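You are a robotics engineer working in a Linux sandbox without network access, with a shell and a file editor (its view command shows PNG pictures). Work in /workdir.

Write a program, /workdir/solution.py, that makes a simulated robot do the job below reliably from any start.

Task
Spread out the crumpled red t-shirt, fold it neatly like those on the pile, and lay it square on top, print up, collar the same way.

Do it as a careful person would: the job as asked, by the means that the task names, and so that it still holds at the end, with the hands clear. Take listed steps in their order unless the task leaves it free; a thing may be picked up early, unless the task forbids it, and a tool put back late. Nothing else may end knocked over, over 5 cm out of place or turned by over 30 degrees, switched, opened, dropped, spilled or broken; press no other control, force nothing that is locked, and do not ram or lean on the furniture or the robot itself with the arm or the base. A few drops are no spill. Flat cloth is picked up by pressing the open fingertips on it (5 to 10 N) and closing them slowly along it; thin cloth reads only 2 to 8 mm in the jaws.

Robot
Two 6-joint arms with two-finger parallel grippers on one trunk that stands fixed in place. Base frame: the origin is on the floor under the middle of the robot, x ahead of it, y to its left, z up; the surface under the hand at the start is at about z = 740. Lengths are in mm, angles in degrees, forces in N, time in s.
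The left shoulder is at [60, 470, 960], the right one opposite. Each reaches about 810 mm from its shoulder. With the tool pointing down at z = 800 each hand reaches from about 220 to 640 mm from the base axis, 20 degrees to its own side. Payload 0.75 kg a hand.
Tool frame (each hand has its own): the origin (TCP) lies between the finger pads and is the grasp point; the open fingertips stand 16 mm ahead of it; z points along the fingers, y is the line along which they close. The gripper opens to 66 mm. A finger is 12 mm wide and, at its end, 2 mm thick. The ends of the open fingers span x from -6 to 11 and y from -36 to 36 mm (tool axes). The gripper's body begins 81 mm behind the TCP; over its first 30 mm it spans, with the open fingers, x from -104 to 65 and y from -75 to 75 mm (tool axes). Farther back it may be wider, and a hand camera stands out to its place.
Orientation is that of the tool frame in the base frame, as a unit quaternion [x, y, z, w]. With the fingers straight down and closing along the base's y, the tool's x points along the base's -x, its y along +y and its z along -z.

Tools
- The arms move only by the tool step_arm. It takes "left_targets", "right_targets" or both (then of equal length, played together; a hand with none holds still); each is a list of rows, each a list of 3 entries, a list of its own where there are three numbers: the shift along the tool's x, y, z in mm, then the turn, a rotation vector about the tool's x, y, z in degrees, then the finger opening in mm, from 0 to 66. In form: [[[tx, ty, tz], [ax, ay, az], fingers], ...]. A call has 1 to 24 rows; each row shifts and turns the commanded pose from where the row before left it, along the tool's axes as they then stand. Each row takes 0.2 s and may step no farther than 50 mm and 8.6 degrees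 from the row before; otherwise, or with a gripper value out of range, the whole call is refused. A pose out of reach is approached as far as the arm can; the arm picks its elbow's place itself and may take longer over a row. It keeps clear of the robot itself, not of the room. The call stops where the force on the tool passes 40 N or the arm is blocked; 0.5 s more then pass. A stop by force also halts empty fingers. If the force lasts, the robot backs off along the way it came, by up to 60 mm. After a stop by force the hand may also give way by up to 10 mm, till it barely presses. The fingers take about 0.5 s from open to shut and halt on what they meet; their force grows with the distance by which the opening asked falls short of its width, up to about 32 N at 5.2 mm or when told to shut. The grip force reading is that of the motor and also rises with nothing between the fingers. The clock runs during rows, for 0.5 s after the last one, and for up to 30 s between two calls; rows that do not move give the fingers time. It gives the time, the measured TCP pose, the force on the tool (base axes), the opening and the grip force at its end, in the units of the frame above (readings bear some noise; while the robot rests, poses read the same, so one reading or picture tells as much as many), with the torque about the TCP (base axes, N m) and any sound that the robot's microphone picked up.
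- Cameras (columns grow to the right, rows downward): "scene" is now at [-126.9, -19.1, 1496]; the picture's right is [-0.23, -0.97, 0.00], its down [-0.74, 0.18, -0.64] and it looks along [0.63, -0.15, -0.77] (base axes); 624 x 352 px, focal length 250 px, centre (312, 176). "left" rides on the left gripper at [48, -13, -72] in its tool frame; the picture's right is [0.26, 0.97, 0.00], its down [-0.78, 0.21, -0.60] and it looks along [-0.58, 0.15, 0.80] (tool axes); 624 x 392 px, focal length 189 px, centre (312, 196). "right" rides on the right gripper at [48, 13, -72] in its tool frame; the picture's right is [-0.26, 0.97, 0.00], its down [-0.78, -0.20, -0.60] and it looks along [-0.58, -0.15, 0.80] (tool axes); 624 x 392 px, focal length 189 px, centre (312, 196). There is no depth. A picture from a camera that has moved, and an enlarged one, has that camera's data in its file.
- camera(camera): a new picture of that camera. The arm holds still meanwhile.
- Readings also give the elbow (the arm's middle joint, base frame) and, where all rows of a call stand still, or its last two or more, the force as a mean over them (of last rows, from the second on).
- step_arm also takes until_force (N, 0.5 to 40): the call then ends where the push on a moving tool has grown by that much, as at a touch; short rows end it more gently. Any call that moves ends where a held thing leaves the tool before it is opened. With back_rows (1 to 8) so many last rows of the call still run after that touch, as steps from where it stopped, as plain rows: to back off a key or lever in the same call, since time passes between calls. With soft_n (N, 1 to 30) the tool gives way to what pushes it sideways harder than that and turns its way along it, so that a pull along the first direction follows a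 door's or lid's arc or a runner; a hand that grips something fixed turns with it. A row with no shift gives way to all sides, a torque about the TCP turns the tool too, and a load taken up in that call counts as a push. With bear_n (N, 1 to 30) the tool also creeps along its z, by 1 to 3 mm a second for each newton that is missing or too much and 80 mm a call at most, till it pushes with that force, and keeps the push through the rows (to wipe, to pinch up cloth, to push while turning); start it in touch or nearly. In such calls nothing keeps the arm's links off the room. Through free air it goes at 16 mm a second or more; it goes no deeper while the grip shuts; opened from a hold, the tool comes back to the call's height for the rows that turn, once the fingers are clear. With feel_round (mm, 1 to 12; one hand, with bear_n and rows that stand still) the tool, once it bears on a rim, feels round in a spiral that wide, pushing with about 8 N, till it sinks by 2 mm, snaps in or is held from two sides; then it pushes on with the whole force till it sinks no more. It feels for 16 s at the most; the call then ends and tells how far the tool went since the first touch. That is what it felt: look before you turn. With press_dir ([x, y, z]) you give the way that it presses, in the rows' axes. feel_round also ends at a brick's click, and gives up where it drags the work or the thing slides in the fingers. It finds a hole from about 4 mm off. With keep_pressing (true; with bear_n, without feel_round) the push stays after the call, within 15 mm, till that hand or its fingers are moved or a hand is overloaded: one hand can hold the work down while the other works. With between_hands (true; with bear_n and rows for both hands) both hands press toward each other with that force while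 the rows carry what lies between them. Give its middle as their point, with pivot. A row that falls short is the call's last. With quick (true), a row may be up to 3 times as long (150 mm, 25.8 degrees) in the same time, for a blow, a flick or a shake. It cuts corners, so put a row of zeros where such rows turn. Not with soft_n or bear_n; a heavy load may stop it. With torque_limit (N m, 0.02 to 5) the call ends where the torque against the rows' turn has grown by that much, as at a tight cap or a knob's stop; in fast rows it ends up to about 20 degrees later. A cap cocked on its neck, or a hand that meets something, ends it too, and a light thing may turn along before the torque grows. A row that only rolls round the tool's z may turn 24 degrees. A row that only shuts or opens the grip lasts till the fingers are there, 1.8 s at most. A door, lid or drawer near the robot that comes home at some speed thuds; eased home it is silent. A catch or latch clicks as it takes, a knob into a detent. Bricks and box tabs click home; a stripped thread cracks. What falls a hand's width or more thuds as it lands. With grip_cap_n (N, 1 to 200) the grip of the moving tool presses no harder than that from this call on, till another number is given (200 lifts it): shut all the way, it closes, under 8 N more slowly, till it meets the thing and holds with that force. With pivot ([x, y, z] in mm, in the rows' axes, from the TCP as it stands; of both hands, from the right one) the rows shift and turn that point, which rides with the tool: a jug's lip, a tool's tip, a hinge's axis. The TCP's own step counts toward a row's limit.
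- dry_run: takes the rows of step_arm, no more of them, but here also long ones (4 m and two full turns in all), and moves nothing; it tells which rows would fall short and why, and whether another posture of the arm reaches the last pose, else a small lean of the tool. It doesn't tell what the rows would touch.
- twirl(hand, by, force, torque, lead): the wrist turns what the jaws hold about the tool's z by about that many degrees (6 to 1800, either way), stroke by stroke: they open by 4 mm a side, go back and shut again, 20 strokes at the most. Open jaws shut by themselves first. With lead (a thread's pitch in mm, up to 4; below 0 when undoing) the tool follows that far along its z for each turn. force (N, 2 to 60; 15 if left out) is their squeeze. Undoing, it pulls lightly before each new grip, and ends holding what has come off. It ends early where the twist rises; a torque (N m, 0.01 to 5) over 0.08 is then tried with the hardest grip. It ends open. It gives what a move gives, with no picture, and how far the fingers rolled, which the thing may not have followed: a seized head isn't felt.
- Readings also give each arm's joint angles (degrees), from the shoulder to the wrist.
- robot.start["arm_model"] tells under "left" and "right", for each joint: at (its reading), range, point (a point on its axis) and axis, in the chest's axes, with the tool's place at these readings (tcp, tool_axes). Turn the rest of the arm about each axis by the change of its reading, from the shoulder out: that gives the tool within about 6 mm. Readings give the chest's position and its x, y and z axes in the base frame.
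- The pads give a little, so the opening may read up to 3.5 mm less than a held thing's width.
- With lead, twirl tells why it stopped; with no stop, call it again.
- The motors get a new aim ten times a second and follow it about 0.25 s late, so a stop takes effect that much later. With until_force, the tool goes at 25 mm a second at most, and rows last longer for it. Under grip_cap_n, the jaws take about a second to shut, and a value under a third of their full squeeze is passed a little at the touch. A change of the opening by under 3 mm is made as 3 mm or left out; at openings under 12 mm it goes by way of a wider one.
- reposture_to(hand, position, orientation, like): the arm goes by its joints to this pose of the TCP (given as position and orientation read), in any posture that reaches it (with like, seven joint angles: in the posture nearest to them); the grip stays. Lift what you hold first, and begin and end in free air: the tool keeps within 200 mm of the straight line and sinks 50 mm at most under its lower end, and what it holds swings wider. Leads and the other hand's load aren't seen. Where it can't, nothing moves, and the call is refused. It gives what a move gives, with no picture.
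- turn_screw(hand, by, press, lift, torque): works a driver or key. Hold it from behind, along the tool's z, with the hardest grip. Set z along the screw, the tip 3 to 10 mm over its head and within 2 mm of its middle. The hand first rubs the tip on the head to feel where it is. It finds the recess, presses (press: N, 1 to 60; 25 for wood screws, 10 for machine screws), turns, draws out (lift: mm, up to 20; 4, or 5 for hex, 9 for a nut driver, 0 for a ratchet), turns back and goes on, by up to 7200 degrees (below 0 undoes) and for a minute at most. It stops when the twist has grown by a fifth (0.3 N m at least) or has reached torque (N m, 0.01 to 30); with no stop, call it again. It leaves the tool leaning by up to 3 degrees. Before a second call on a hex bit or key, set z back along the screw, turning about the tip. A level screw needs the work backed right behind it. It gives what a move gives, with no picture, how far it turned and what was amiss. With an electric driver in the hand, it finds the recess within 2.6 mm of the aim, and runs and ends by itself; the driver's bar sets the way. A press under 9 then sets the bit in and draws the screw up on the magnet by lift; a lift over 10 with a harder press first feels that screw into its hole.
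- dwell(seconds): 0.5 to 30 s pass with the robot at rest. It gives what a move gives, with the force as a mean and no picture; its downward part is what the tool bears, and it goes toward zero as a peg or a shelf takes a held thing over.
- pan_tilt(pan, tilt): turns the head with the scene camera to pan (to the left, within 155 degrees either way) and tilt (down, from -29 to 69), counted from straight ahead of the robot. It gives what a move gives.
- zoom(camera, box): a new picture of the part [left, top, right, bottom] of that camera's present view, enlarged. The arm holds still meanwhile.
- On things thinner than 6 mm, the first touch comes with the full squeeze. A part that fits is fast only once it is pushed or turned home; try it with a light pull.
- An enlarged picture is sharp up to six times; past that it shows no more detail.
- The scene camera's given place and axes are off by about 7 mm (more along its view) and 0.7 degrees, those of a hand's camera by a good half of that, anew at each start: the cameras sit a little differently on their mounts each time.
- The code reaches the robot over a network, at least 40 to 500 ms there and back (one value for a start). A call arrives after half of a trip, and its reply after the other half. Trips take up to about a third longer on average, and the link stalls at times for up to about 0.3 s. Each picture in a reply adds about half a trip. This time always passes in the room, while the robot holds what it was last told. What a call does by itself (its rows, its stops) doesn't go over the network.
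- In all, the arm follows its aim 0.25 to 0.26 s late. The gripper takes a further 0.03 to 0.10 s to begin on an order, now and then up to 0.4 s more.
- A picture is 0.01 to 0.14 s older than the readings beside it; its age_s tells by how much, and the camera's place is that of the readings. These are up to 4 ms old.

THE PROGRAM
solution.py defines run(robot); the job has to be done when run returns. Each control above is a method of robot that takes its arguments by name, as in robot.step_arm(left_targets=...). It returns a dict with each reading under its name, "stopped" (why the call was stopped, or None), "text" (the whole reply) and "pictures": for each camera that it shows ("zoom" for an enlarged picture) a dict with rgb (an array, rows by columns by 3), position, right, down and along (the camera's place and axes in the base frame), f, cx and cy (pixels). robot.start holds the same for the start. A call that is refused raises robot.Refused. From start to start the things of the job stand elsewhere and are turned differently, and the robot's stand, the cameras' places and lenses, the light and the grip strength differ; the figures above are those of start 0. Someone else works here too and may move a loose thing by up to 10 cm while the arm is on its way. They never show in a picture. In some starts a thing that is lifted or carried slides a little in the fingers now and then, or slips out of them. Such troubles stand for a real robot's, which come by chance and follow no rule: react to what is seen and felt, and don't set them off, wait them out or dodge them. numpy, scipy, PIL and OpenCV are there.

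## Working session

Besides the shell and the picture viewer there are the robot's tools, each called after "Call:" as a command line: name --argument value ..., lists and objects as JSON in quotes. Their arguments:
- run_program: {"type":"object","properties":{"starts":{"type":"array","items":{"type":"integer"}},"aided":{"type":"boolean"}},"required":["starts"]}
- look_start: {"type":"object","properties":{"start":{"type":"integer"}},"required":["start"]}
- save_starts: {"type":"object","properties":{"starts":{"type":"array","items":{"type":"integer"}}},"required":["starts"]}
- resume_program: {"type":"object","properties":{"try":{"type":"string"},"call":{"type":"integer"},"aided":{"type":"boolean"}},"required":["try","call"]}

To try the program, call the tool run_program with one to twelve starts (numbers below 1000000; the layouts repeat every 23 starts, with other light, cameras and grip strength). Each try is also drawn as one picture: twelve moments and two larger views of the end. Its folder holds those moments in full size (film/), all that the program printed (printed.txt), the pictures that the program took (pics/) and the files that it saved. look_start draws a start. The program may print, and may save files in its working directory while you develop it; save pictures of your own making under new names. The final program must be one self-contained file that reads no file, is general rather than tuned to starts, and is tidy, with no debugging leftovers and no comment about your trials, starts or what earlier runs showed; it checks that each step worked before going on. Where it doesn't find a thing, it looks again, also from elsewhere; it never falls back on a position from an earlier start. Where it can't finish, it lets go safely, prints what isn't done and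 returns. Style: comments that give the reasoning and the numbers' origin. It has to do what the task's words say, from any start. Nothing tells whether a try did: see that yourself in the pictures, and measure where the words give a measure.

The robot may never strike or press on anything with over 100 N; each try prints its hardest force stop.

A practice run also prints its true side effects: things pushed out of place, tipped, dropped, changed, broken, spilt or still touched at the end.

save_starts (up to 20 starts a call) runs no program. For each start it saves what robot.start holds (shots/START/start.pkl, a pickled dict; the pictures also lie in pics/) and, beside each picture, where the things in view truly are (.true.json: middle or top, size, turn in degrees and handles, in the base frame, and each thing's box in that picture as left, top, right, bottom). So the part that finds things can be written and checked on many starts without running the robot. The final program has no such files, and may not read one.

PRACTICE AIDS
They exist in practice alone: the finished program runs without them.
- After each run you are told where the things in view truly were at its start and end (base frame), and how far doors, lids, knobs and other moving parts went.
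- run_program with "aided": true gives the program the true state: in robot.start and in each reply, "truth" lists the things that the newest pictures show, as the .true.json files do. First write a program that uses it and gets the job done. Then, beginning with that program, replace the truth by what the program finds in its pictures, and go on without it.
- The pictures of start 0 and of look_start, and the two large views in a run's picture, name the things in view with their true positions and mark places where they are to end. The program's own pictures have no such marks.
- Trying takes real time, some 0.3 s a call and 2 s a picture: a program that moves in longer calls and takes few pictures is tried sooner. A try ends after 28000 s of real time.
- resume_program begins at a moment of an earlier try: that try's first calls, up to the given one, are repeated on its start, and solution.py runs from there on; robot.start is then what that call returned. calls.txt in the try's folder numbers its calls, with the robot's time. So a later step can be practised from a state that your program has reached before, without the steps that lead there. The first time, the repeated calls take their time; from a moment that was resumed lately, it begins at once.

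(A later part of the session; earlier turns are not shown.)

```bash
cd /workdir && sed -n 1,330p src/c_job.py
```

```text
# ---------------------------------------------------------------- looking and handling

WORK_BOX = [200, -270, TABLE], [740, 380, TABLE + 20]
PILE_BOX = [190, -560, TABLE], [640, -110, PILE_TOP + 30]
WHOLE_BOX = [190, -560, TABLE], [790, 520, PILE_TOP]


class Worker:
    """The robot's eye and hands, and what it can do with cloth."""

    def __init__(self, robot):
        self.robot, self.arms = robot, Arms(robot)
        self.fix = Rot.identity()
        self.view = None

    def turn_head(self, pan=0, tilt=45):
        self.robot.pan_tilt(pan=pan, tilt=tilt)
        self.view = Picture(self.robot.camera(camera='scene')['pictures']['scene'])

    def zoom(self, low, high):
        """An enlarged picture of the box between two corners."""
        pixels = self.view.project(np.array(np.meshgrid(*zip(low, high))).reshape(3, -1).T)
        size = vec(self.view.rgb.shape[1::-1])
        box = vec(np.clip(pixels.min(0), 0, size - 20), np.clip(pixels.max(0), 20, size))
        return Picture(self.robot.zoom(camera='scene', box=box.astype(int).tolist())['pictures']['zoom'], self.fix)

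    def search(self, what, find, box):
        """What find makes of a picture of the box; failing that, of the whole table with the head turned about."""
        found = find(self.zoom(*box))
        if found is None:
            for pan, tilt in ((0, 45), (-25, 52), (25, 52), (0, 62)):
                self.turn_head(pan, tilt)
                found = find(self.zoom(*WHOLE_BOX))
                if found is not None:
                    break
            self.turn_head()
        if found is None:
            raise Setback('%s is not in sight' % what)
        return found

    def find_shirt(self, height=TABLE + 4, box=WORK_BOX):
        def find(picture):
            sight = Sight(picture, height)
            return sight if area(sight.mask) > 0.1 * FLAT_AREA and not sight.cut_off else None

        return self.search('the red shirt', find, box)

    def glance(self, height=TABLE + 4):
        """As much of the shirt as shows past the hands."""
        sight = Sight(self.zoom(*WORK_BOX), height)
        if not sight.mask.any():
            raise Setback('the red shirt is hidden')
        return sight

    def calibrate(self):
        """Make the scene camera and the hands agree, by showing it the shut fingertips from the side."""
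        arms = self.arms
        box = [250, -230, TABLE], [640, 230, TABLE + 100]
        empty = self.zoom(*box)
        shown = []
        for x in (310, 560, 400, 480):
            arms.move(*({hand: Goal(vec(x, 80 * SIDE[hand], z), attitude(-80 * SIDE[hand], 42), 0) for hand in HANDS}
                        for z in (870, 835)))
            picture = self.zoom(*box)
            for hand in HANDS:
                pixel = find_fingertip(picture, empty, arms.tip(hand), arms.rot(hand))
                if pixel is not None:
                    shown.append((hand, arms.tip(hand) - picture.place, picture.ray(pixel)))
            if all(sum(whose == hand for whose, _, _ in shown) >= 2 for hand in HANDS):
                break
        if {whose for whose, _, _ in shown} == set(HANDS):
            # What the hands have in common is the camera's error; what is left over is each hand's own.
            self.fix = Rot.align_vectors([sum(unit(read) for _, read, _ in shown)], [sum(ray for _, _, ray in shown)])[0]
            for hand in HANDS:
                rays = [(read, self.fix.apply(ray)) for whose, read, ray in shown if whose == hand]
                arms.correct(hand, np.mean([ray * read[2] / ray[2] - read for read, ray in rays], 0))
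        LOG('calibrated', len(shown), self.fix.as_rotvec(degrees=True).round(2), {h: b.round() for h, b in arms.bias.items()})  #DEV
        self.step_aside()

    def step_aside(self, *hands):
        """Up and apart first: hands that lean toward each other would meet if they were set upright there."""
        tips = {hand: self.arms.asked[hand].tip for hand in hands or HANDS}
        self.arms.move({hand: Goal(tip + [0, 0, np.clip(830 - tip[2], 0, 90)]) for hand, tip in tips.items()},
                       {hand: Goal(vec(tip[0], tip[1] + 60 * SIDE[hand], max(tip[2], 890))) for hand, tip in tips.items()},
                       {hand: self.arms.aside(hand) for hand in tips})

    def pinch(self, goals, sight, gap=36, inward=0, thick=3):
        """Pinch the cloth at each hand's goal; a hand that comes up empty tries again further into the cloth."""
        arms = self.arms
        if any(goal is None for goal in goals.values()):
            raise Spoilt('a hand does not reach the place to pinch')
        for attempt in range(3):
            arms.move({hand: Goal(goal.tip + [0, 0, 100], goal.rot, gap) for hand, goal in goals.items()},
                      {hand: Goal(goal.tip + [0, 0, 45 + (gap > 60) * 15]) for hand, goal in goals.items()})
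            if attempt == 0 and area(opened(self.glance().mask & (sight.depth < -14), 3)) > 900:
                raise Setback('the shirt has been moved')
            self.press_and_shut(goals, gap, inward, thick)
            goals = {hand: goal._replace(tip=goal.tip + vec(8 * sight.inward(goal.tip[:2]), 0))
                     for hand, goal in goals.items() if arms.gap(hand) < 0.45}
            if not goals:
                return
        raise Setback('the fingers get no hold of the cloth')

    def press_and_shut(self, goals, gap, inward, thick):
        """Press the open fingertips with about 7 N on cloth so thick and shut them, moving inward by so much meanwhile."""
        arms = self.arms
        # Of jaws that lean sideways one finger touches first, and the hand has to sink by as much while they shut.
        sink = {hand: abs(goal.rot.apply([0, gap / 2, 0])[2]) for hand, goal in goals.items()}
        # The joints' lag and friction stay as they are for as long as the hands go on sinking.
        friction = {hand: arms.upward_force(hand) for hand in goals}
        give = {hand: arms.give(hand) for hand in goals}
        arms.move({hand: Goal(goal.tip - arms.lag(hand) + [0, 0, sink[hand] + thick - 3 * give[hand]]) for hand, goal in goals.items()},
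                  step=25)
        for _ in range(6):
            push = {hand: arms.upward_force(hand) - friction[hand] for hand in goals}
            deeper = {hand: arms.asked[hand].tip - [0, 0, np.clip((7 - push[hand]) * give[hand] + 2 * (push[hand] < 2), -8, 12)]
                      for hand in goals}
            if min(push.values()) > 2.5:
                break
            arms.move({hand: Goal(tip) for hand, tip in deeper.items()})
        wait = {hand: Goal() for hand in goals}
        arms.move({hand: Goal(tip) for hand, tip in deeper.items()},
                  {hand: Goal(tip - [0, inward * SIDE[hand], sink[hand] + 1], gap=0) for hand, tip in deeper.items()}, wait)
        for _ in range(2):       # the jaws begin late at times, and creep through a thick bunch
            if not all(arms.has_shut(hand) for hand in goals):
                arms.move(wait)

    def carry(self, *ways, step=45):
        self.arms.move(*ways, step=step)
        for hand in ways[-1]:
            if not self.arms.holds(hand):
                raise Setback('the cloth has slipped from the %s hand' % hand)

    def steer(self, *ways, step=35):
        """Carry through the ways one by one, each time allowing for the lag that the one before ended with."""
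        for way in ways:
            self.carry({hand: goal._replace(tip=goal.tip - np.clip(self.arms.lag(hand), -25, 25)) for hand, goal in way.items()},
                       step=step)

    def turn_over(self, paths, drop):
        """Carry each hand's pinch along an arc from one point to another, ending drop above the table."""
        def at(hand, angle):
            (begin, end), part = paths[hand], (1 - np.cos(angle)) / 2
            # A little flatter than a half circle, so that the flap never gets taut and pulls at the rest.
            height = max(0.34 * np.linalg.norm(end - begin), 30) * np.sin(angle) + drop * angle / np.pi
            return Goal(vec(begin + part * (end - begin), TABLE + height), self.arms.asked[hand].rot)

        self.carry(*({hand: at(hand, angle) for hand in paths} for angle in np.linspace(0, np.pi, 7)[1:]), step=35)

    def let_go(self, *hands):
        self.arms.move({hand: Goal(gap=30) for hand in hands})
        self.step_aside(*hands)

    def wipe_off(self, wipes):
        """Let go on the move: the cloth's end stands upright in the jaws, and the trailing finger lays it flat."""
        tips = {hand: self.arms.asked[hand].tip for hand in wipes}
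        self.arms.move(*({hand: Goal(tips[hand] + vec(part * wipes[hand], up), gap=24) for hand in wipes}
                         for part, up in ((0.05, 0), (0.2, 0), (0.55, 0), (1, 0), (1.1, 40))))
        self.step_aside(*wipes)


def pair(x, y, z, span, square=False):
    """Both hands abreast in the air, span apart; if square, closing along x and leaning straight ahead."""
    def goal(hand, ahead):
        tip = [ahead, y + SIDE[hand] * span / 2, z]
        return in_air(hand, tip, -90 * SIDE[hand], toward=0) if square else in_air(hand, tip)

    reached = min(goal(hand, x).tip[0] for hand in HANDS)
    return {hand: goal(hand, reached) for hand in HANDS}


def facing(frame, span, v, z, yaw):
    """Both hands side by side over a frame that heads away from the robot, each turned by yaw toward the other."""
    return {hand: in_air(hand, vec(frame.place(SIDE[hand] * span / 2, v), z), frame.heading - yaw * SIDE[hand],
                         lean=22, toward=frame.heading - 0.8 * yaw * SIDE[hand]) for hand in HANDS}


def astride(frame, span, v, z):
    """Both hands at the sides of such a frame, closing across it; leaning apart keeps their 150 mm rails clear."""
    return {hand: Goal(vec(frame.place(SIDE[hand] * span / 2, v), z), attitude(frame.heading, lean, frame.heading - 40 * SIDE[hand]))
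            for hand, lean in ((LEFT, 32), (RIGHT, 26))}


# ---------------------------------------------------------------- the job

GRIP_U, GRIP_V = 146, 372            # where the shoulders are pinched: by the seams, 18 mm inside their edge
LENGTH = 415                         # from the hem to the shoulders, where these are folded
FOLD = 86                            # the side folds' distance from the middle line; they end up some 5 mm wider
MIDDLE = 20                          # y of the work: both arms reach well there, and the pile can come near
ROOM = PILE_SIZE[0] / 2 + 12 + SLEEVE_TIP[0]     # from the pile's middle to that of a spread shirt beside it


class Job(Worker):
    def __init__(self, robot):
        super().__init__(robot)
        self.home = self.pile = None     # the pile's frame where it belongs, and where it was last seen
        self.near = self.middle = 0      # where the table begins in x, and the y along which the work is done
        self.line = None                 # the shirt's frame: from the middle of its hem toward the robot
        self.gathered = []               # where the fingers have left the cloth in a bunch, which only looks like a corner
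        self.laid = False                # whether the shirt has been put on the pile
        self.beneath = None              # the pile's frame within that of the shirt on it
        self.restarts = 0

    def demand(self, met, what):
        """Begin anew if the shirt is not as it should be; after two new beginnings, make the best of it."""
        LOG('demand', what, met)  #DEV
        if not met and self.restarts < 2:
            raise Spoilt(what)

    def prepare(self):
        self.turn_head()
        self.step_aside()
        self.calibrate()
        self.near = find_near_edge(self.find_shirt())
        self.home = self.look_at_pile()
        LOG('pile', self.pile.origin, self.pile.heading, 'near', self.near); dump(self)  #DEV

    # ------------------------------------------------------------ the pile

    def look_at_pile(self, pushed=False):
        before = self.pile
        if self.laid:
            packet = self.look_on_pile()[1]      # the shirt hides the pile and rides on it
            self.pile = Frame(packet.place(*self.beneath.origin), packet.heading + self.beneath.heading)
        else:
            self.pile = self.search('the pile', find_pile, PILE_BOX)
        if before and not pushed and np.linalg.norm(self.pile.origin - before.origin) > 40:
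            # Someone else has moved it, so its place has moved too.
            self.home = Frame(self.home.origin + self.pile.origin - before.origin, self.home.heading)
        LOG('pile at', self.pile.origin.round(), round(self.pile.heading))  #DEV
        return self.pile

    def move_pile(self, goal, slack):
        """Slide the pile sideways till it is within slack of a frame: both open fingers push low on its bottom shirt."""
        arms, short = self.arms, 0
        for attempt in range(3):
            pile = self.pile
            miss = pile.local(goal.origin)[0]
            if abs(miss) < slack and abs(wrap(goal.heading - pile.heading)) < 20:
                return
            sign = np.sign(miss)
            short = np.clip(miss, -25, 25) + short if attempt and miss * short >= 0 else 0

            def at(frame, clear, z):
                point = frame.place(-sign * (NEAT_SIZE[0] / 2 + clear), 0)
                return {RIGHT: Goal(vec(point, z), attitude(frame.heading + 90 * sign, 35), 66)}

            # The table may end 50 mm beside the pile, and the tips truly stand up to 10 lower than they are read.
            arms.move(at(pile, 26, 900), at(pile, 26, TABLE + 36))
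            z = TABLE + 16 - arms.lag(RIGHT)[2]
            end = Frame(goal.place(short, 0), goal.heading)
            try:
                # The arm sinks by the joints' friction once it moves sideways, so it is sent a little higher.
                arms.move(at(pile, 22, z), at(pile, 7, z + 3), at(end, 0, z + 4), at(end, 0, z + 4), at(end, 26, z + 12), step=16)
                arms.move(at(end, 38, 900), {RIGHT: arms.aside(RIGHT)})
            except Setback:
                self.step_aside(RIGHT)
            self.look_at_pile(pushed=True)

    def make_room(self):
        """The pile has to stand a sleeve's length to the right of where the work is done."""
        self.look_at_pile()
        if self.pile.origin[1] > MIDDLE + 14 - ROOM:
            self.move_pile(Frame([self.home.origin[0], min(self.home.origin[1], MIDDLE - ROOM)], self.home.heading), 14)
        self.middle = max(self.pile.origin[1] + ROOM, MIDDLE)

    # ------------------------------------------------------------ spreading out

    def spread_out(self):
        """Work on the shirt till it lies flat and print down, with its collar toward the robot.

        Whatever trails when the shirt is laid down comes to lie flat, and gives the holds for the next lay.
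        """
        self.make_room()
        lays = 0
        for _ in range(8):
            sight = self.find_shirt()
            seams = sight.find_seams()
            LOG('spread', seams and {h: p.round() for h, p in seams.items()}, 'area', round(area(sight.mask) / FLAT_AREA, 2), 'print', area(sight.printed))  #DEV
            if seams and area(sight.printed) > 600:
                # Print up. Taken by a sleeve with the hand from the other side, it comes out the other way round.
                tips = {hand: 1.4 * seams[OTHER[hand]] - 0.4 * seams[hand] for hand in HANDS}
                hand = min(HANDS, key=lambda each: np.linalg.norm(tips[each] - SHOULDER[each][:2]))
                self.shake_out(sight, hand, self.nearest_reached(hand, sight, tips[hand]))
                lays = 0
            elif self.lies_flat(sight, lenient=lays >= 2):
                return
            elif seams and lays < 3 and all(self.shoulder_goals(sight, seams).values()):
                self.lay_by_shoulders(sight, seams)
                lays += 1
            else:
                self.shake_out(sight, *self.sharpest_corner(sight))
                lays = 0
        raise Setback('the shirt does not come to lie flat')

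    def lies_flat(self, sight, lenient=True):
        """Whether the shirt lies straight in its place and shows all its length and width; notes its middle line."""
        if area(sight.mask) < 0.86 * FLAT_AREA or area(sight.printed) > 600:
            return False
        body, neck = sight.find_body(), sight.find_neck()
        low, high = sight.sides(body, (40, 70, 100)), sight.sides(body, (160, 180, 200))
        up = unit(neck.mean(0) - low.mean(0))
        line = self.line = Frame(sight.edge(low.mean(0), -up), bearing(up))
        u, v = line.local(outline(sight.mask)).T
        # Length, width at the hem and at the chest, and the shorter sleeve.
        shown = v.max(), np.linalg.norm(low[0] - low[1]), np.linalg.norm(high[0] - high[1]), min(u.max(), -u.min())
        # Out of its place, turned, bent at the chest, and twisted at the neck.
        amiss = (line.place(0, 200)[1] - self.middle, wrap(line.heading - 180), line.local(high.mean(0))[0],
                 wrap(bearing(neck[0] - neck[1]) + 90 - line.heading))
        LOG('line', line.origin.round(), round(line.heading, 1), 'shown', np.round(shown), 'amiss', np.round(amiss, 1))  #DEV
        least, most = ((395, 280, 280, 190), (50, 13, 18, 15)) if lenient else ((400, 290, 290, 205), (40, 9, 12, 12))
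        return np.all(np.greater(shown, least)) and np.all(np.abs(amiss) < most)

    def nearest_reached(self, hand, sight, point):
        """The point just inside the shirt's outline that is nearest to this one, of those that the hand reaches."""
        edge = outline(sight.mask)
        for each in edge[np.argsort(np.linalg.norm(edge - point, axis=1))][::4]:
            if on_table(hand, each):
                return each + 14 * sight.inward(each)
        raise Setback('the shirt is out of reach')

    def sharpest_corner(self, sight):
        """A hand and the point for it to pinch: folds are round, so a sharp corner is likely the shirt's own."""
        edge = outline(sight.mask)
        cloth = sight.mask.astype(np.float32)
        blunt = np.mean([at_points(cv2.filter2D(cloth, -1, disc(r) / disc(r).sum()), edge) for r in (6, 10, 16, 25)], 0)
        # The pile hides the table for 60 mm behind it, and the fingers need room beside it.
        free = (abs(self.pile.local(edge) - [0, 25]) > NEAT_SIZE / 2 + [35, 60]).any(1) & (edge[:, 0] > self.near)
```

```bash
cd /workdir && sed -n 330,640p src/c_job.py; cat src/dev_log.py; cat exp/full.py; cat build.sh final.sh
```

```text
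        free = (abs(self.pile.local(edge) - [0, 25]) > NEAT_SIZE / 2 + [35, 60]).any(1) & (edge[:, 0] > self.near)
        for spot in self.gathered:
            free &= np.linalg.norm(edge - spot, axis=1) > 80
        for hand in HANDS if edge[:, 1].mean() > -130 else HANDS[::-1]:
            for index in np.argsort(blunt + np.linalg.norm(edge - SHOULDER[hand][:2], axis=1) / 8000)[:len(edge) // 2]:
                point = edge[index] + 14 * sight.inward(edge[index])
                if free[index] and on_table(hand, point):
                    return hand, point
        raise Setback('the shirt is out of reach')

    def shake_out(self, sight, hand, point):
        """Lay the shirt out by the diagonal that begins at this point."""
        self.gathered.append(point)
        self.pinch({hand: on_table(hand, point)}, sight)
        self.gathered.clear()
        side, other = SIDE[hand], OTHER[hand]
        x, y = max(365, self.near + 110), -45 if hand == LEFT else 90
        # The diagonal is 520 long: at 560 over the table all hangs free. Lowered sideways, the lowest end trails.
        self.carry({hand: in_air(hand, vec(point, TABLE + 150))}, {hand: in_air(hand, [x, y, TABLE + 560])})
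        self.carry({hand: in_air(hand, [x, y + 50 * side, TABLE + 530])}, {hand: in_air(hand, [x, y + 220 * side, TABLE + 370])})
        sight = self.glance()
        edge = outline(sight.mask)
        edge = edge[np.linalg.norm(edge - edge[np.argmin(edge[:, 1] * side)], axis=1) < 160]
        # Of that end the far side is taken, which the camera sees without the hanging part in the way.
        outward = direction(-50 * side)
        self.pinch({other: on_table(other, edge[np.argmax(edge @ outward)] - 14 * outward)}, sight)
        y = self.middle + 30
        span = self.stretch(y)
        # The shirt now hangs 300 deep. Laid away from the robot, its neck trails and comes to lie print down.
        self.carry(*(pair(x, y, TABLE + up, span) for x, up in ((325, 365), (355, 335), (580, 85), (620, 25))))
        self.gathered += [self.arms.tip(each)[:2] for each in HANDS]
        self.let_go(*HANDS)

    def stretch(self, y):
        """Raise both hands and part them till the cloth between them is nearly straight; gives their distance."""
        x = 520
        span = np.linalg.norm(self.arms.tip(LEFT) - self.arms.tip(RIGHT))
        self.carry(pair(450, y, 1090, span - 20), pair(x, y, 1140, span))
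        zs, ys = np.meshgrid(np.arange(1220, 700, -CELL), np.arange(-300, 420, CELL), indexing='ij')
        for _ in range(2):
            upright = self.zoom([x, -250, TABLE], [x, 380, 1200]).sample(np.dstack([np.full_like(ys, x), ys, zs]))
            mask = largest(opened(is_red(upright), 1))
            between = (abs(ys[0] - y) < span / 8) & mask.any(0)
            if not between.any():
                raise Setback('the shirt is not seen hanging')
            sag = np.mean([self.arms.tip(hand)[2] for hand in HANDS]) - np.median(zs[mask.argmax(0), 0][between])
            slack = 8 * max(sag, 0) ** 2 / (3 * span)     # a parabola's length beyond its chord
            LOG('span', span, 'sag', sag, 'slack', slack)  #DEV
            if slack < 12 or span >= 490:
                break
            span = min(span + 0.9 * slack, 490)
            self.carry(pair(x, y, 1140, span))
        return span

    @staticmethod
    def shoulder_goals(sight, seams):
        """Each hand's goal at a shoulder, closing along the shirt."""
        up = bearing(seams[LEFT] - seams[RIGHT]) + 90
        return {hand: on_table(hand, sight.within(seams[hand] + (GRIP_V - SEAM[1]) * direction(up), 15), up + 90 * SIDE[hand])
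                for hand in HANDS}

    def lay_by_shoulders(self, sight, seams):
        """Hang the shirt from its shoulders and lay it toward the robot, so that the hem trails flat."""
        goals = self.shoulder_goals(sight, seams)
        self.pinch(goals, sight, 34)
        self.gathered.clear()
        end = max(self.near + 50, 304)       # the collar stands 55 beyond the pinches and has to land on the table

        def at(ahead, up, lean=0):
            hands = pair(end + ahead, self.middle, TABLE + up, 2 * GRIP_U + 8, square=True)
            return {hand: goal._replace(rot=attitude(-90 * SIDE[hand], lean, 180)) if lean else goal for hand, goal in hands.items()}

        self.carry({hand: Goal(goal.tip + [20, 0, 120]) for hand, goal in goals.items()}, at(150, GRIP_V + 52))
        SNAP(self, (400, -250, 740), (500, 380, 1200))  #DEV
        # Turning back without a pause swings the hem out behind, so that it does not roll under as it lands.
        # At the end the fingers point at the robot, which holds the collar up till it is let go.
        self.carry(at(GRIP_V, GRIP_V + 24), at(GRIP_V - 50, GRIP_V - 41), at(150, 135, 5), at(60, 50, 25), at(20, 24, 32), at(0, 15, 32))
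        SNAP(self, *WORK_BOX)  #DEV
        self.let_go(*HANDS)

    # ------------------------------------------------------------ folding

    def fold_sleeves(self):
        """Carry each sleeve's tip across the back till its shoulder is folded at FOLD; the side comes along."""
        sight = self.find_shirt()
        if not self.lies_flat(sight):
            raise Spoilt('the shirt does not lie flat')
        line = self.line
        edge = line.local(outline(sight.mask))
        # The line heads for the robot, so the left hand's side is that of negative u.
        tips = {hand: edge[np.argmax(edge @ [-SIDE[hand], 0.15])] + [20 * SIDE[hand], -3] for hand in HANDS}
        self.pinch({hand: on_table(hand, line.place(*tips[hand]), line.heading + 180) for hand in HANDS}, sight, 40)
        for hand, lowest in zip(HANDS, (17, 23)):      # any lower, the fingers drag the layers beneath along
            sign = -SIDE[hand]
            outward = sign * line.axes[0]
            # A sleeve that has merely swung about its seam is folded as if it lay straight.
            u, v = tips[hand] * [sign, 1]
            if v > 280:
                u, v = SEAM + unit(SLEEVE_TIP - SEAM) * min(np.hypot(u - SEAM[0], v - SEAM[1]), 116) - [10, 9]
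            # The tip's mirror image, less the 25 mm that the jaws gather; 12 toward the collar keeps the side straight.
            self.turn_over({hand: (line.place(*tips[hand]), line.place(sign * (2 * FOLD + 25 - u), v + 12))}, lowest + 20)
            left, right = line.local(self.glance(TABLE + 8).sides(line, range(330, 385, 10)))[::-1, 0]
            # The first fold pulls the whole shirt 4 mm its way; the second has to give the right width.
            excess = 4 - left - FOLD if hand == LEFT else right - left - 2 * FOLD
            more = np.clip(2 * excess, -10, 60)
            LOG('fold at', left, right, 'more', more)  #DEV
            place = self.arms.asked[hand].tip[:2] - more * outward + 4 * line.axes[1]
            self.carry({hand: Goal(vec(place + 0.25 * more * outward, TABLE + lowest + 14))}, {hand: Goal(vec(place, TABLE + lowest))}, step=25)
            self.wipe_off({hand: -38 * outward})

    def look_at_strip(self):
        """The shirt with its sides folded in, and its outline in the frame of its middle line."""
        sight = self.find_shirt(TABLE + 8)
        top, low = (sight.sides(self.line, vs).mean(0) for vs in ((300, 330, 360), (100, 140, 180)))
        # A hem that flares unevenly feigns a turn of up to 4 degrees.
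        turn = wrap(bearing(top - low) - self.line.heading)
        heading = self.line.heading + turn - np.clip(turn, -4, 4)
        self.line = Frame(sight.edge(top - 230 * direction(heading), -direction(heading)), heading)
        edge = self.line.local(outline(sight.mask))
        strip(sight, self.line); LOG('strip', self.line.origin.round(), round(self.line.heading, 1), 'length', edge[:, 1].max().round(), 'top', abs(edge[edge[:, 1] > 200, 0]).max().round(), 'all', abs(edge[:, 0]).max().round())  #DEV
        if edge[:, 1].max() < 360 or abs(edge[edge[:, 1] > 200, 0]).max() > 125:
            raise Spoilt('the sides are not folded in')
        return sight, edge

    def tuck_hem(self):
        """The sleeves' pull fades toward the hem and leaves it too wide: bring its flaps further in.

        The hands take turns, as their rails would meet over the middle.
        """
        sight, edge = self.look_at_strip()
        for hand, allowed in ((LEFT, 98), (RIGHT, 98), (LEFT, 103), (RIGHT, 103)):
            line, sign, hem = self.line, -SIDE[hand], edge[edge[:, 1] < 85]
            width, v = hem[np.argmax(sign * hem[:, 0])] * [sign, 1]
            LOG('hem', hand, width, v)  #DEV
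            if width > 118:
                # The corner has been dragged along the table, not turned over. Its place is nearer the hem.
                corner = line.place(sign * width, v)
                begin, v = line.local(corner + 16 * sight.inward(corner)) * [sign, 1]
                end, down, yaw, wipe = 48, 18, line.heading + 180, 28
            elif width > allowed:
                # A narrow flap lies on top: it is taken by its middle, and its edge follows after 22 mm.
                begin, v = width - 0.6 * (HEM[0] - width), 42
                end, down, yaw, wipe = max(begin - (width - FOLD - 4) - 22, 22), 0, line.heading + 90 * SIDE[hand], 0
            else:
                continue
            path = [self.reached_along(hand, line, sign * u, max(each, 20)) for u, each in ((begin, v), (end, v - down))]
            self.pinch({hand: on_table(hand, path[0], yaw)}, sight, 30)
            self.turn_over({hand: path}, 14)
            self.wipe_off({hand: -sign * wipe * line.axes[0]})
            sight, edge = self.look_at_strip()

    @staticmethod
    def reached_along(hand, line, u, v):
        """The place at u and v of the middle line's frame, moved toward the robot as far as the hand's reach asks."""
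        places = line.place(u, v + np.arange(0, 80, 4))
        return next((place for place in places if on_table(hand, place)), places[-1])

    def fold_in_half(self):
        """Bring the shoulders over the hem, and so far beyond it that the packet is as long as those on the pile."""
        sight, edge = self.look_at_strip()
        self.demand(abs(edge[:, 0]).max() < 108, 'the sides are not folded in neatly')
        line = self.line
        # Pinch 16 mm inside each corner of the shoulders, clear of the stiff neckband.
        points = {hand: sight.edge(side + 16 * SIDE[hand] * line.axes[0], line.axes[1]) - 16 * line.axes[1]
                  for hand, side in zip(HANDS, sight.sides(line, range(335, 375, 8))[::-1])}
        # The fingers close across the corner, and point at the robot so far that the rails clear its plate.
        short = max(max(250, self.near + 12) - min(point[0] for point in points.values()), 0)
        points = {hand: point - short * line.axes[1] for hand, point in points.items()}
        self.pinch({hand: on_table(hand, points[hand], line.heading + 55 * SIDE[hand], 28) for hand in HANDS}, sight, 35, thick=14)
        span = np.linalg.norm(points[LEFT] - points[RIGHT])
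        here = Frame((points[LEFT] + points[RIGHT]) / 2, line.heading + 180)
        # The hem has to come to x = 575 for the hands to reach past it; lifting alone draws it in by 30.
        back = np.clip(line.origin[0] - 605, 0, here.origin[0] - 210)
        lifted = Frame(here.place(np.clip(MIDDLE - here.place(0, -back)[1], -0.4 * back, 0.4 * back), -back), here.heading)
        self.carry(facing(here, span - 12, -0.3 * back, TABLE + 80, 120), facing(lifted, span - 14, 0, TABLE + 125, 112))
        sight = self.glance(TABLE + 6)
        # What still lies on the table has swung after the hands, and the top half is laid along it.
        far = here.local(line.origin)[1] - back - 30
        low, high = (sight.sides(here, far - np.array(ups)).mean(0) for ups in ((30, 45, 60), (130, 145, 160)))
        heading = here.heading + np.clip(wrap(bearing(low - high) - here.heading), -12, 12) / 2
        there = Frame((low + high) / 2, heading)
        hem = np.mean([there.local(sight.edge(there.place(u, 0), there.axes[1]))[1] for u in (-55, 0, 55)])
        # The top half gets half of what the shoulders pass the hem by; the bend and the hem's sliding along take 20.
        end = hem + 2 * (NEAT_SIZE[1] - 16) - LENGTH - short
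        LOG('length', 'back', back, 'hem', there.place(0, hem), 'end', there.place(0, end), 'heading', here.heading, bearing(low - high))  #DEV
        # Lower than 110 the sleeves drag and bunch up; much higher they swing out sideways. The way down is an
        # arc about the fold, since a top half that still slid forward would take the bottom half along.
        for ahead, up, yaw in ((0.75 * (end - there.local(lifted.origin)[1]), 118, 102), (170, 126, 88), (66, 122, 74), (34, 85, 66), (13, 50, 60), (0, 21, 60)):
            self.steer(facing(there, span - 2, end - ahead, TABLE + up, yaw))
        self.wipe_off({hand: 38 * there.axes[1] + 6 * SIDE[hand] * there.axes[0] for hand in HANDS})

    # ------------------------------------------------------------ onto the pile

    def look_at_packet(self):
        sight = self.find_shirt(TABLE + 13)
        packet, size = fit_box(sight.mask, self.line.heading + 180, 3)
        LOG('packet', packet.origin.round(), round(packet.heading, 1), size.round(), 'out', sticks_out(sight.mask, packet, size), 'print', area(sight.printed))  #DEV
        if abs(size - SEEN_SIZE).max() > 55 or area(sight.printed) < 1500:
            raise Spoilt('the shirt is not folded in half')
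        self.demand(abs(size - SEEN_SIZE).max() < 25 and sticks_out(sight.mask, packet, size) < 15, 'the packet is not neat')
        return sight, packet, size

    def lay_on_pile(self):
        """Carry the packet by both sides of its open end, through all layers, and lay it away from the robot."""
        _, packet, size = self.look_at_packet()
        self.look_at_pile()
        # The pile comes as near as leaves 28 mm for a finger beside the packet. It is steered toward x = 380 on
        # the way: farther out the left hand does not reach it, and nearer the hands would meet the robot's plate.
        heading = np.interp(self.pile.origin[0], [320, 470], [-12, 20])
        y = packet.origin[1] - size[0] / 2 - 28 - Frame([0, 0], abs(heading) + 3).place(*NEAT_SIZE / 2)[1]
        y = min(y, -215)
        x = self.pile.origin[0] - (y - self.pile.origin[1]) * np.tan(np.radians(heading))
        self.move_pile(Frame([x, y], heading), 16)
        sight, packet, size = self.look_at_packet()
        # The hem lies under the shoulders: the bend takes 32 of the length, and the pinch stays 20 short of the hem.
        tail = np.clip(LENGTH - 32 - size[1] - 20, 95, size[1] - 45)
        grip = tail - size[1] / 2
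        span = size[0] - 58
        LOG('tail', tail, 'grip', packet.place(0, grip), 'span', span)  #DEV
        self.pinch(astride(packet, span + 16, grip, TABLE), sight, 66, inward=8, thick=16)
        clear = PILE_TOP + tail + 40
        self.carry(*(astride(packet, span - 6, grip - back, z) for back, z in ((10, TABLE + 70), (60, TABLE + 150), (90, clear))), step=30)
        pile = self.pile = find_pile(self.zoom(*PILE_BOX)) or self.pile
        LOG('pile at', self.pile.origin.round(), round(self.pile.heading))  #DEV
        end = grip - 6                   # the tail does not lie out fully, so the packet ends up this much farther
        self.steer(*(astride(pile, span - 8 * back, end - back * tail, z) for back, z in
                     ((0.97, clear), (0.92, PILE_TOP + tail), (0.45, PILE_TOP + 0.7 * tail), (0.06, PILE_TOP + 50), (0, PILE_TOP + 14))),
                   step=30)
        LOG('at', [vec(pile.local(self.arms.tip(h)[:2]), self.arms.tip(h)[2] - PILE_TOP).round() for h in HANDS], 'end', end)  #DEV
        self.laid = True
        self.wipe_off({hand: 30 * SIDE[hand] * pile.axes[0] for hand in HANDS})

    def look_on_pile(self):
        sight = self.find_shirt(PILE_TOP + 18, PILE_BOX)
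        return sight, *fit_box(sight.mask, self.pile.heading, 3)

    def check_on_pile(self):
        """What is amiss with the shirt on the pile, if anything."""
        sight, packet, size = self.look_on_pile()
        self.beneath = self.beneath or Frame(packet.local(self.pile.origin), self.pile.heading - packet.heading)
        edges = abs(self.pile.local(packet.origin)) + abs(size - SEEN_SIZE) / 2
        LOG('on pile', self.pile.local(packet.origin).round(), round(wrap(packet.heading - self.pile.heading), 1), size.round(), 'out', sticks_out(sight.mask, packet, size))  #DEV
        if edges.max() > 25 or abs(wrap(packet.heading - self.pile.heading)) > 12:
            return 'the shirt does not lie square on the pile'
        if abs(size - SEEN_SIZE).max() > 25 or sticks_out(sight.mask, packet, size) > 15:
            return 'the shirt on the pile is not folded neatly'
        return None

    # ------------------------------------------------------------ the whole

    def set_down(self):
        """Lower what is still held onto the middle of the table, and clear the hands."""
        arms = self.arms
        holding = [hand for hand in HANDS if arms.asked[hand].gap == 0 and arms.tip(hand)[2] > TABLE + 70]
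        empty = [hand for hand in HANDS if hand not in holding]
        if empty:
            self.let_go(*empty)
        if holding:
            span = np.linalg.norm(arms.tip(LEFT) - arms.tip(RIGHT)) * (len(holding) - 1)
            high = max(TABLE + 250, *(arms.tip(hand)[2] for hand in holding))
            arms.move(*({hand: Goal(vec(x, self.middle + 30 + SIDE[hand] * span / 2, z)) for hand in holding}
                        for x, z in ((520, high), (480, TABLE + 170), (self.near + 110, TABLE + 40))))
            self.let_go(*holding)

    def attempt(self, step):
        """Run a step; after a setback, clear the hands and give the setback."""
        try:
            step()
            return None
        except (Setback, self.robot.Refused) as setback:
            print('%s: %s' % (step.__name__, setback))
            LOG('SETBACK', step.__name__, setback)  #DEV
            for _ in range(2):
                with suppress(Setback, self.robot.Refused):
                    self.set_down()
                    break
            return setback

    def finish(self):
        """Put the pile back in its place and say how the job stands."""
        amiss = self.check_on_pile() if self.laid else 'the shirt is not folded and on the pile'
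        if not self.laid:
            with suppress(Setback):
                self.look_at_pile()
        self.move_pile(self.home, 22)
        print('Not done: %s.' % amiss if amiss else 'The shirt lies folded on the pile.')
        if np.linalg.norm(self.pile.origin - self.home.origin) > 50:
            print('Not done: the pile is not back in its place.')

    def do(self):
        steps = [self.prepare, self.spread_out, self.fold_sleeves, self.tuck_hem, self.fold_in_half, self.lay_on_pile]
        stage = setbacks = 0
        while stage < len(steps) and setbacks < 8 and not self.laid:
            setback = self.attempt(steps[stage])
            setbacks += setback is not None
            if setback is None:
                stage += 1
            elif isinstance(setback, Spoilt):
                stage, self.restarts = 1, self.restarts + (stage > 1)
        if self.home is None or (self.attempt(self.finish) and self.attempt(self.finish)):
            print('Not done: the job could not be finished.')


def run(robot):
    Job(robot).do()


# ---- dev logging
import time as _time, pickle as _pickle, os as _os
_T=[_time.time()]
def LOG(*a):
    with open('log.txt','a') as f: print(*a,file=f)
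class Spy:
    def __init__(s,robot): s.r=robot; s.start=robot.start; s.Refused=robot.Refused; s.n=0; s.clock=robot.start['clock']; s.limit=s.clock+280; s.truth(robot.start)
    def truth(s,r):
        for t in r.get('truth') or []:
            if 'own_corners' in t: s.shirt=t; LOG('     truth',np.array(t['own_corners']).astype(int).tolist(),'neck',np.array(t['neck']).astype(int).tolist(),'open',t['lies_open'],'top',t['top_z'],'corners',np.array(t['corners']).astype(int).tolist())
            if t['name']=='folded green t-shirt' and t['centre'][2]>785: s.pile=t
    def __getattr__(s,name):
        def call(**kw):
            import sys
            if s.clock>s.limit: raise SystemError('dev time limit')
            r=getattr(s.r,name)(**kw); s.n+=1; s.clock=r.get('clock') or s.clock
            fr=sys._getframe(1); who=[]
            while fr and len(who)<2:
                if fr.f_code.co_name not in('play','move','run','<module>'): who.append(fr.f_code.co_name)
                fr=fr.f_back
            line=f"{s.n} t={r.get('clock','')} real={_time.time()-_T[0]:.0f} {name} {'<'.join(who)}"; _T[0]=_time.time()
            if name=='step_arm':
                for h in HANDS:
                    if h+'_targets' in kw:
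                        tip=np.array(r[h+'_position'])+Rot.from_quat(r[h+'_orientation']).apply(TIP)
                        line+=f" | {h[0]} {tip.round().astype(int).tolist()} F{np.round(r[h+'_contact_force']).astype(int).tolist()} gap {r[h+'_finger_gap']}/{r[h+'_grip_force']:.0f}"
                extra=[l for l in r['text'].split('\n') if not l.startswith(('left_','right_','chest','head','clock','stops so far','left joints','right joints'))]
                if extra or r['stopped']: line+=f"\n    !! {r['stopped']} {extra}"
            LOG(line); s.truth(r); return r
        return call
def dump(j): _pickle.dump(dict(fix=j.fix.as_rotvec(),bias=j.arms.bias,pile=(j.pile.origin,j.pile.heading),near=j.near,middle=j.middle,view=j.view.__dict__),open('state.pkl','wb'))
def restore(robot,run):
    import glob
    d=_pickle.load(open(glob.glob('/workdir/runs/'+run+'*/state.pkl')[0],'rb')); j=Job(robot)
    j.fix=Rot.from_rotvec(d['fix']); j.home=j.pile=Frame(*d['pile']); j.near=d['near']; j.middle=d['middle']; j.view=Picture.__new__(Picture); j.view.__dict__=d['view']
    for h in HANDS: j.arms.correct(h,d['bias'][h])
    dump(j); return j
def variant():
    import fcntl
    with open('/workdir/exp/queue','r+') as f:
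        fcntl.flock(f,fcntl.LOCK_EX); L=f.read().strip().split('\n'); f.seek(0); f.truncate(); f.write('\n'.join(L[1:]+L[:1])+'\n')
    LOG('variant',L[0]); print(L[0]); return eval('dict('+L[0]+')')
def SNAP(j,low=(200,-520,740),high=(620,200,1050)): j.zoom(low,high)
def strip(s,f,vs=range(20,420,55)): LOG('   widths',[(v,)+tuple(round(f.local(s.edge(f.place(0,v),sg*f.axes[0]))[0]) for sg in(-1,1)) for v in vs])
def run(robot):
    robot=Spy(robot); j=Job(robot); j.restarts=2
    try: j.do()
    except SystemError as e: print(e)
#!/bin/bash
cd /workdir; cat src/[a-c]_*.py src/dev_log.py exp/$1.py > solution.py; python -m py_compile solution.py
#!/bin/bash
cd /workdir; cat src/[a-c]_*.py | grep -v '#DEV$' > solution.py; python -m py_compile solution.py
```

```bash
cd /workdir && ls runs | tail -8; for r in 043_start7 043_start16; do d=$(ls -d runs/${r}*); grep -v "truth\|^[0-9]* t=\|chain" $d/log.txt | cut -c1-200; done
```

```text
039_start0
040_start4
041_start22
041_start8
042_start12
042_start3
043_start16
043_start7
calibrated 4 [-0.72 -0.5  -0.59] {'left': array([ 1., -0.,  0.]), 'right': array([-0.,  0.,  0.])}
pile at [ 460. -341.] 2
pile [ 460.30955191 -340.50499277] 1.9688007831573486 near 274.0
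pile at [ 460. -341.] 2
pile at [ 460. -363.] 0
spread None area 0.37 print 0.0
span 425.2493436581013 sag 60.45539175800195 slack 22.91897336386863
span 445.8764196855831 sag 58.12092384998732 slack 20.20315728774118
spread {'left': array([340.,  33.]), 'right': array([ 511., -188.])} area 0.74 print 0.0
spread {'left': array([293., 114.]), 'right': array([ 314., -162.])} area 1.06 print 0.0
line [700.   8.] -175.3 shown [448. 325. 319. 244.] amiss [-8.5  4.7 -2.1 -0.7]
line [700.   8.] -175.2 shown [447. 325. 319. 243.] amiss [-8.9  4.8 -2.5 -0.1]
fold at -80.49999999999999 212.36902988445885 more -3.0000000000000284
fold at -79.57528710000749 96.50000000000004 more 8.150574200015058
   widths [(20, -125, 125), (75, -122, 112), (130, -88, 97), (185, -87, 83), (240, -88, 84), (295, -88, 87), (350, -87, 89), (405, -84, 84)]
strip [683.  -0.] -175.2 length 430.0 top 89.0 all 147.0
hem left 146.75748276876362 44.48381140235511
   widths [(20, -85, 124), (75, -90, 112), (130, -89, 99), (185, -87, 82), (240, -88, 84), (295, -89, 87), (350, -87, 88), (405, -86, 84)]
strip [685.  -1.] -175.2 length 432.0 top 89.0 all 125.0
hem right 124.68608827874017 11.345596223845238
   widths [(20, -81, 54), (75, -86, 95), (130, -87, 97), (185, -87, 84), (240, -88, 84), (295, -88, 87), (350, -87, 88), (405, -84, 84)]
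strip [683.  -1.] -175.2 length 430.0 top 89.0 all 99.0
hem left 86.36058592418314 83.77207879480348
hem right 96.34050451689826 83.21391068410895
   widths [(20, -81, 54), (75, -86, 95), (130, -87, 97), (185, -87, 84), (240, -88, 84), (295, -87, 87), (350, -87, 88), (405, -84, 84)]
strip [683.  -1.] -175.2 length 430.0 top 89.0 all 99.0
demand the sides are not folded in neatly True
length back 77.77235956444247 hem [572.47669836 -29.74596295] end [585.64247869 -28.62905432]
packet [500. -40.] 5.3 [194. 216.] out 4.236255632917178 print 3756.0
demand the packet is not neat True
pile at [ 465. -373.] 4
pile at [ 452. -320.] 21
packet [500. -40.] 5.3 [194. 216.] out 4.236255632917164 print 3740.0
demand the packet is not neat True
tail 142.28424913729873 grip [534.29886822 -36.50960565] span 136.3296549291834
pile at [ 453. -318.] 21
at [array([120.,  20.,  22.]), array([-54.,  30.,  14.])] end 28.426373705948095
on pile [39. -8.] 7.5 [223. 210.] out 9.999827276657996
pile at [ 457. -317.] 10
pile at [ 461. -339.] 7
calibrated 4 [-0.39 -0.19 -0.32] {'left': array([ 9., -3.,  0.]), 'right': array([-9.,  4.,  0.])}
pile at [ 313. -330.] 0
pile [ 313. -330.] 0.0 near 226.0
pile at [ 313. -330.] 0
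pile at [ 315. -361.] 2
spread None area 0.32 print 0.0
span 402.9667413374693 sag 69.30608832100029 slack 31.78647026743535
span 431.5745645781611 sag 49.36586911688664 slack 15.05797133679613
spread {'left': array([407., -33.]), 'right': array([ 542., -190.])} area 0.57 print 0.0
spread {'left': array([289., 127.]), 'right': array([ 307., -162.])} area 0.9 print 0.0
line [660.  38.] -170.5 shown [410. 312. 309. 204.] amiss [  4.6   9.5   5.6 -12.5]
spread {'left': array([284., 125.]), 'right': array([ 280., -151.])} area 0.91 print 0.0
line [656.  13.] -175.2 shown [418. 315. 316. 227.] amiss [ -4.3   4.8   5.  -20.1]
spread {'left': array([279., 122.]), 'right': array([ 287., -156.])} area 0.95 print 0.0
line [650.  16.] -175.1 shown [416. 318. 318. 235.] amiss [-1.5  4.9 -0.1 -5.6]
line [650.  16.] -174.8 shown [416. 318. 319. 235.] amiss [-1.9  5.2 -0.8 -5.7]
fold at -80.59676432701046 179.99999999999997 more -2.8064713459790767
fold at -80.69352865402088 108.45161783649473 more 34.29029298103126
   widths [(20, -92, 112), (75, -115, 103), (130, -74, 90), (185, -75, 81), (240, -76, 76), (295, -89, 83), (350, -88, 86), (405, -51, 53)]
strip [641.  11.] -174.8 length 409.0 top 89.0 all 131.0
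hem left 130.99027111249336 57.189683243845685
   widths [(20, -64, 112), (75, -69, 103), (130, -74, 90), (185, -77, 81), (240, -78, 74), (295, -89, 83), (350, -87, 86), (405, -51, 53)]
strip [641.  11.] -174.8 length 409.0 top 89.0 all 115.0
hem right 115.01435318825789 3.0814629488912257
   widths [(20, -69, 88), (75, -70, 93), (130, -75, 95), (185, -78, 90), (240, -79, 85), (295, -88, 85), (350, -89, 87), (405, -56, 56)]
strip [645.   9.] -174.8 length 413.0 top 91.0 all 95.0
hem left 70.57683992037433 84.8953168658127
hem right 93.28411504554383 71.56912319855176
   widths [(20, -70, 88), (75, -71, 93), (130, -76, 94), (185, -79, 89), (240, -80, 84), (295, -89, 83), (350, -90, 86), (405, -57, 56)]
strip [645.   9.] -174.8 length 413.0 top 92.0 all 94.0
demand the sides are not folded in neatly True
length back 39.985006716718885 hem [582.24142075  -4.46092197] end [606.14428426  -2.30381376]
packet [535. -20.] 12.7 [181. 224.] out 5.69682057750957 print 3064.0
demand the packet is not neat True
pile at [ 315. -361.] 2
pile at [ 304. -244.] 6
packet [535. -20.] 12.7 [181. 224.] out 5.737971271388346 print 3056.0
demand the packet is not neat True
tail 133.66396527157164 grip [555.79541909 -15.76181324] span 122.95977527843814
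pile at [ 304. -244.] 6
at [array([60., 16., 22.]), array([-62.,  20.,  17.])] end 15.495947907357461
on pile [ 12. -15.] -6.0 [180. 196.] out 6.070239318024235
pile at [ 298. -329.] 1
```

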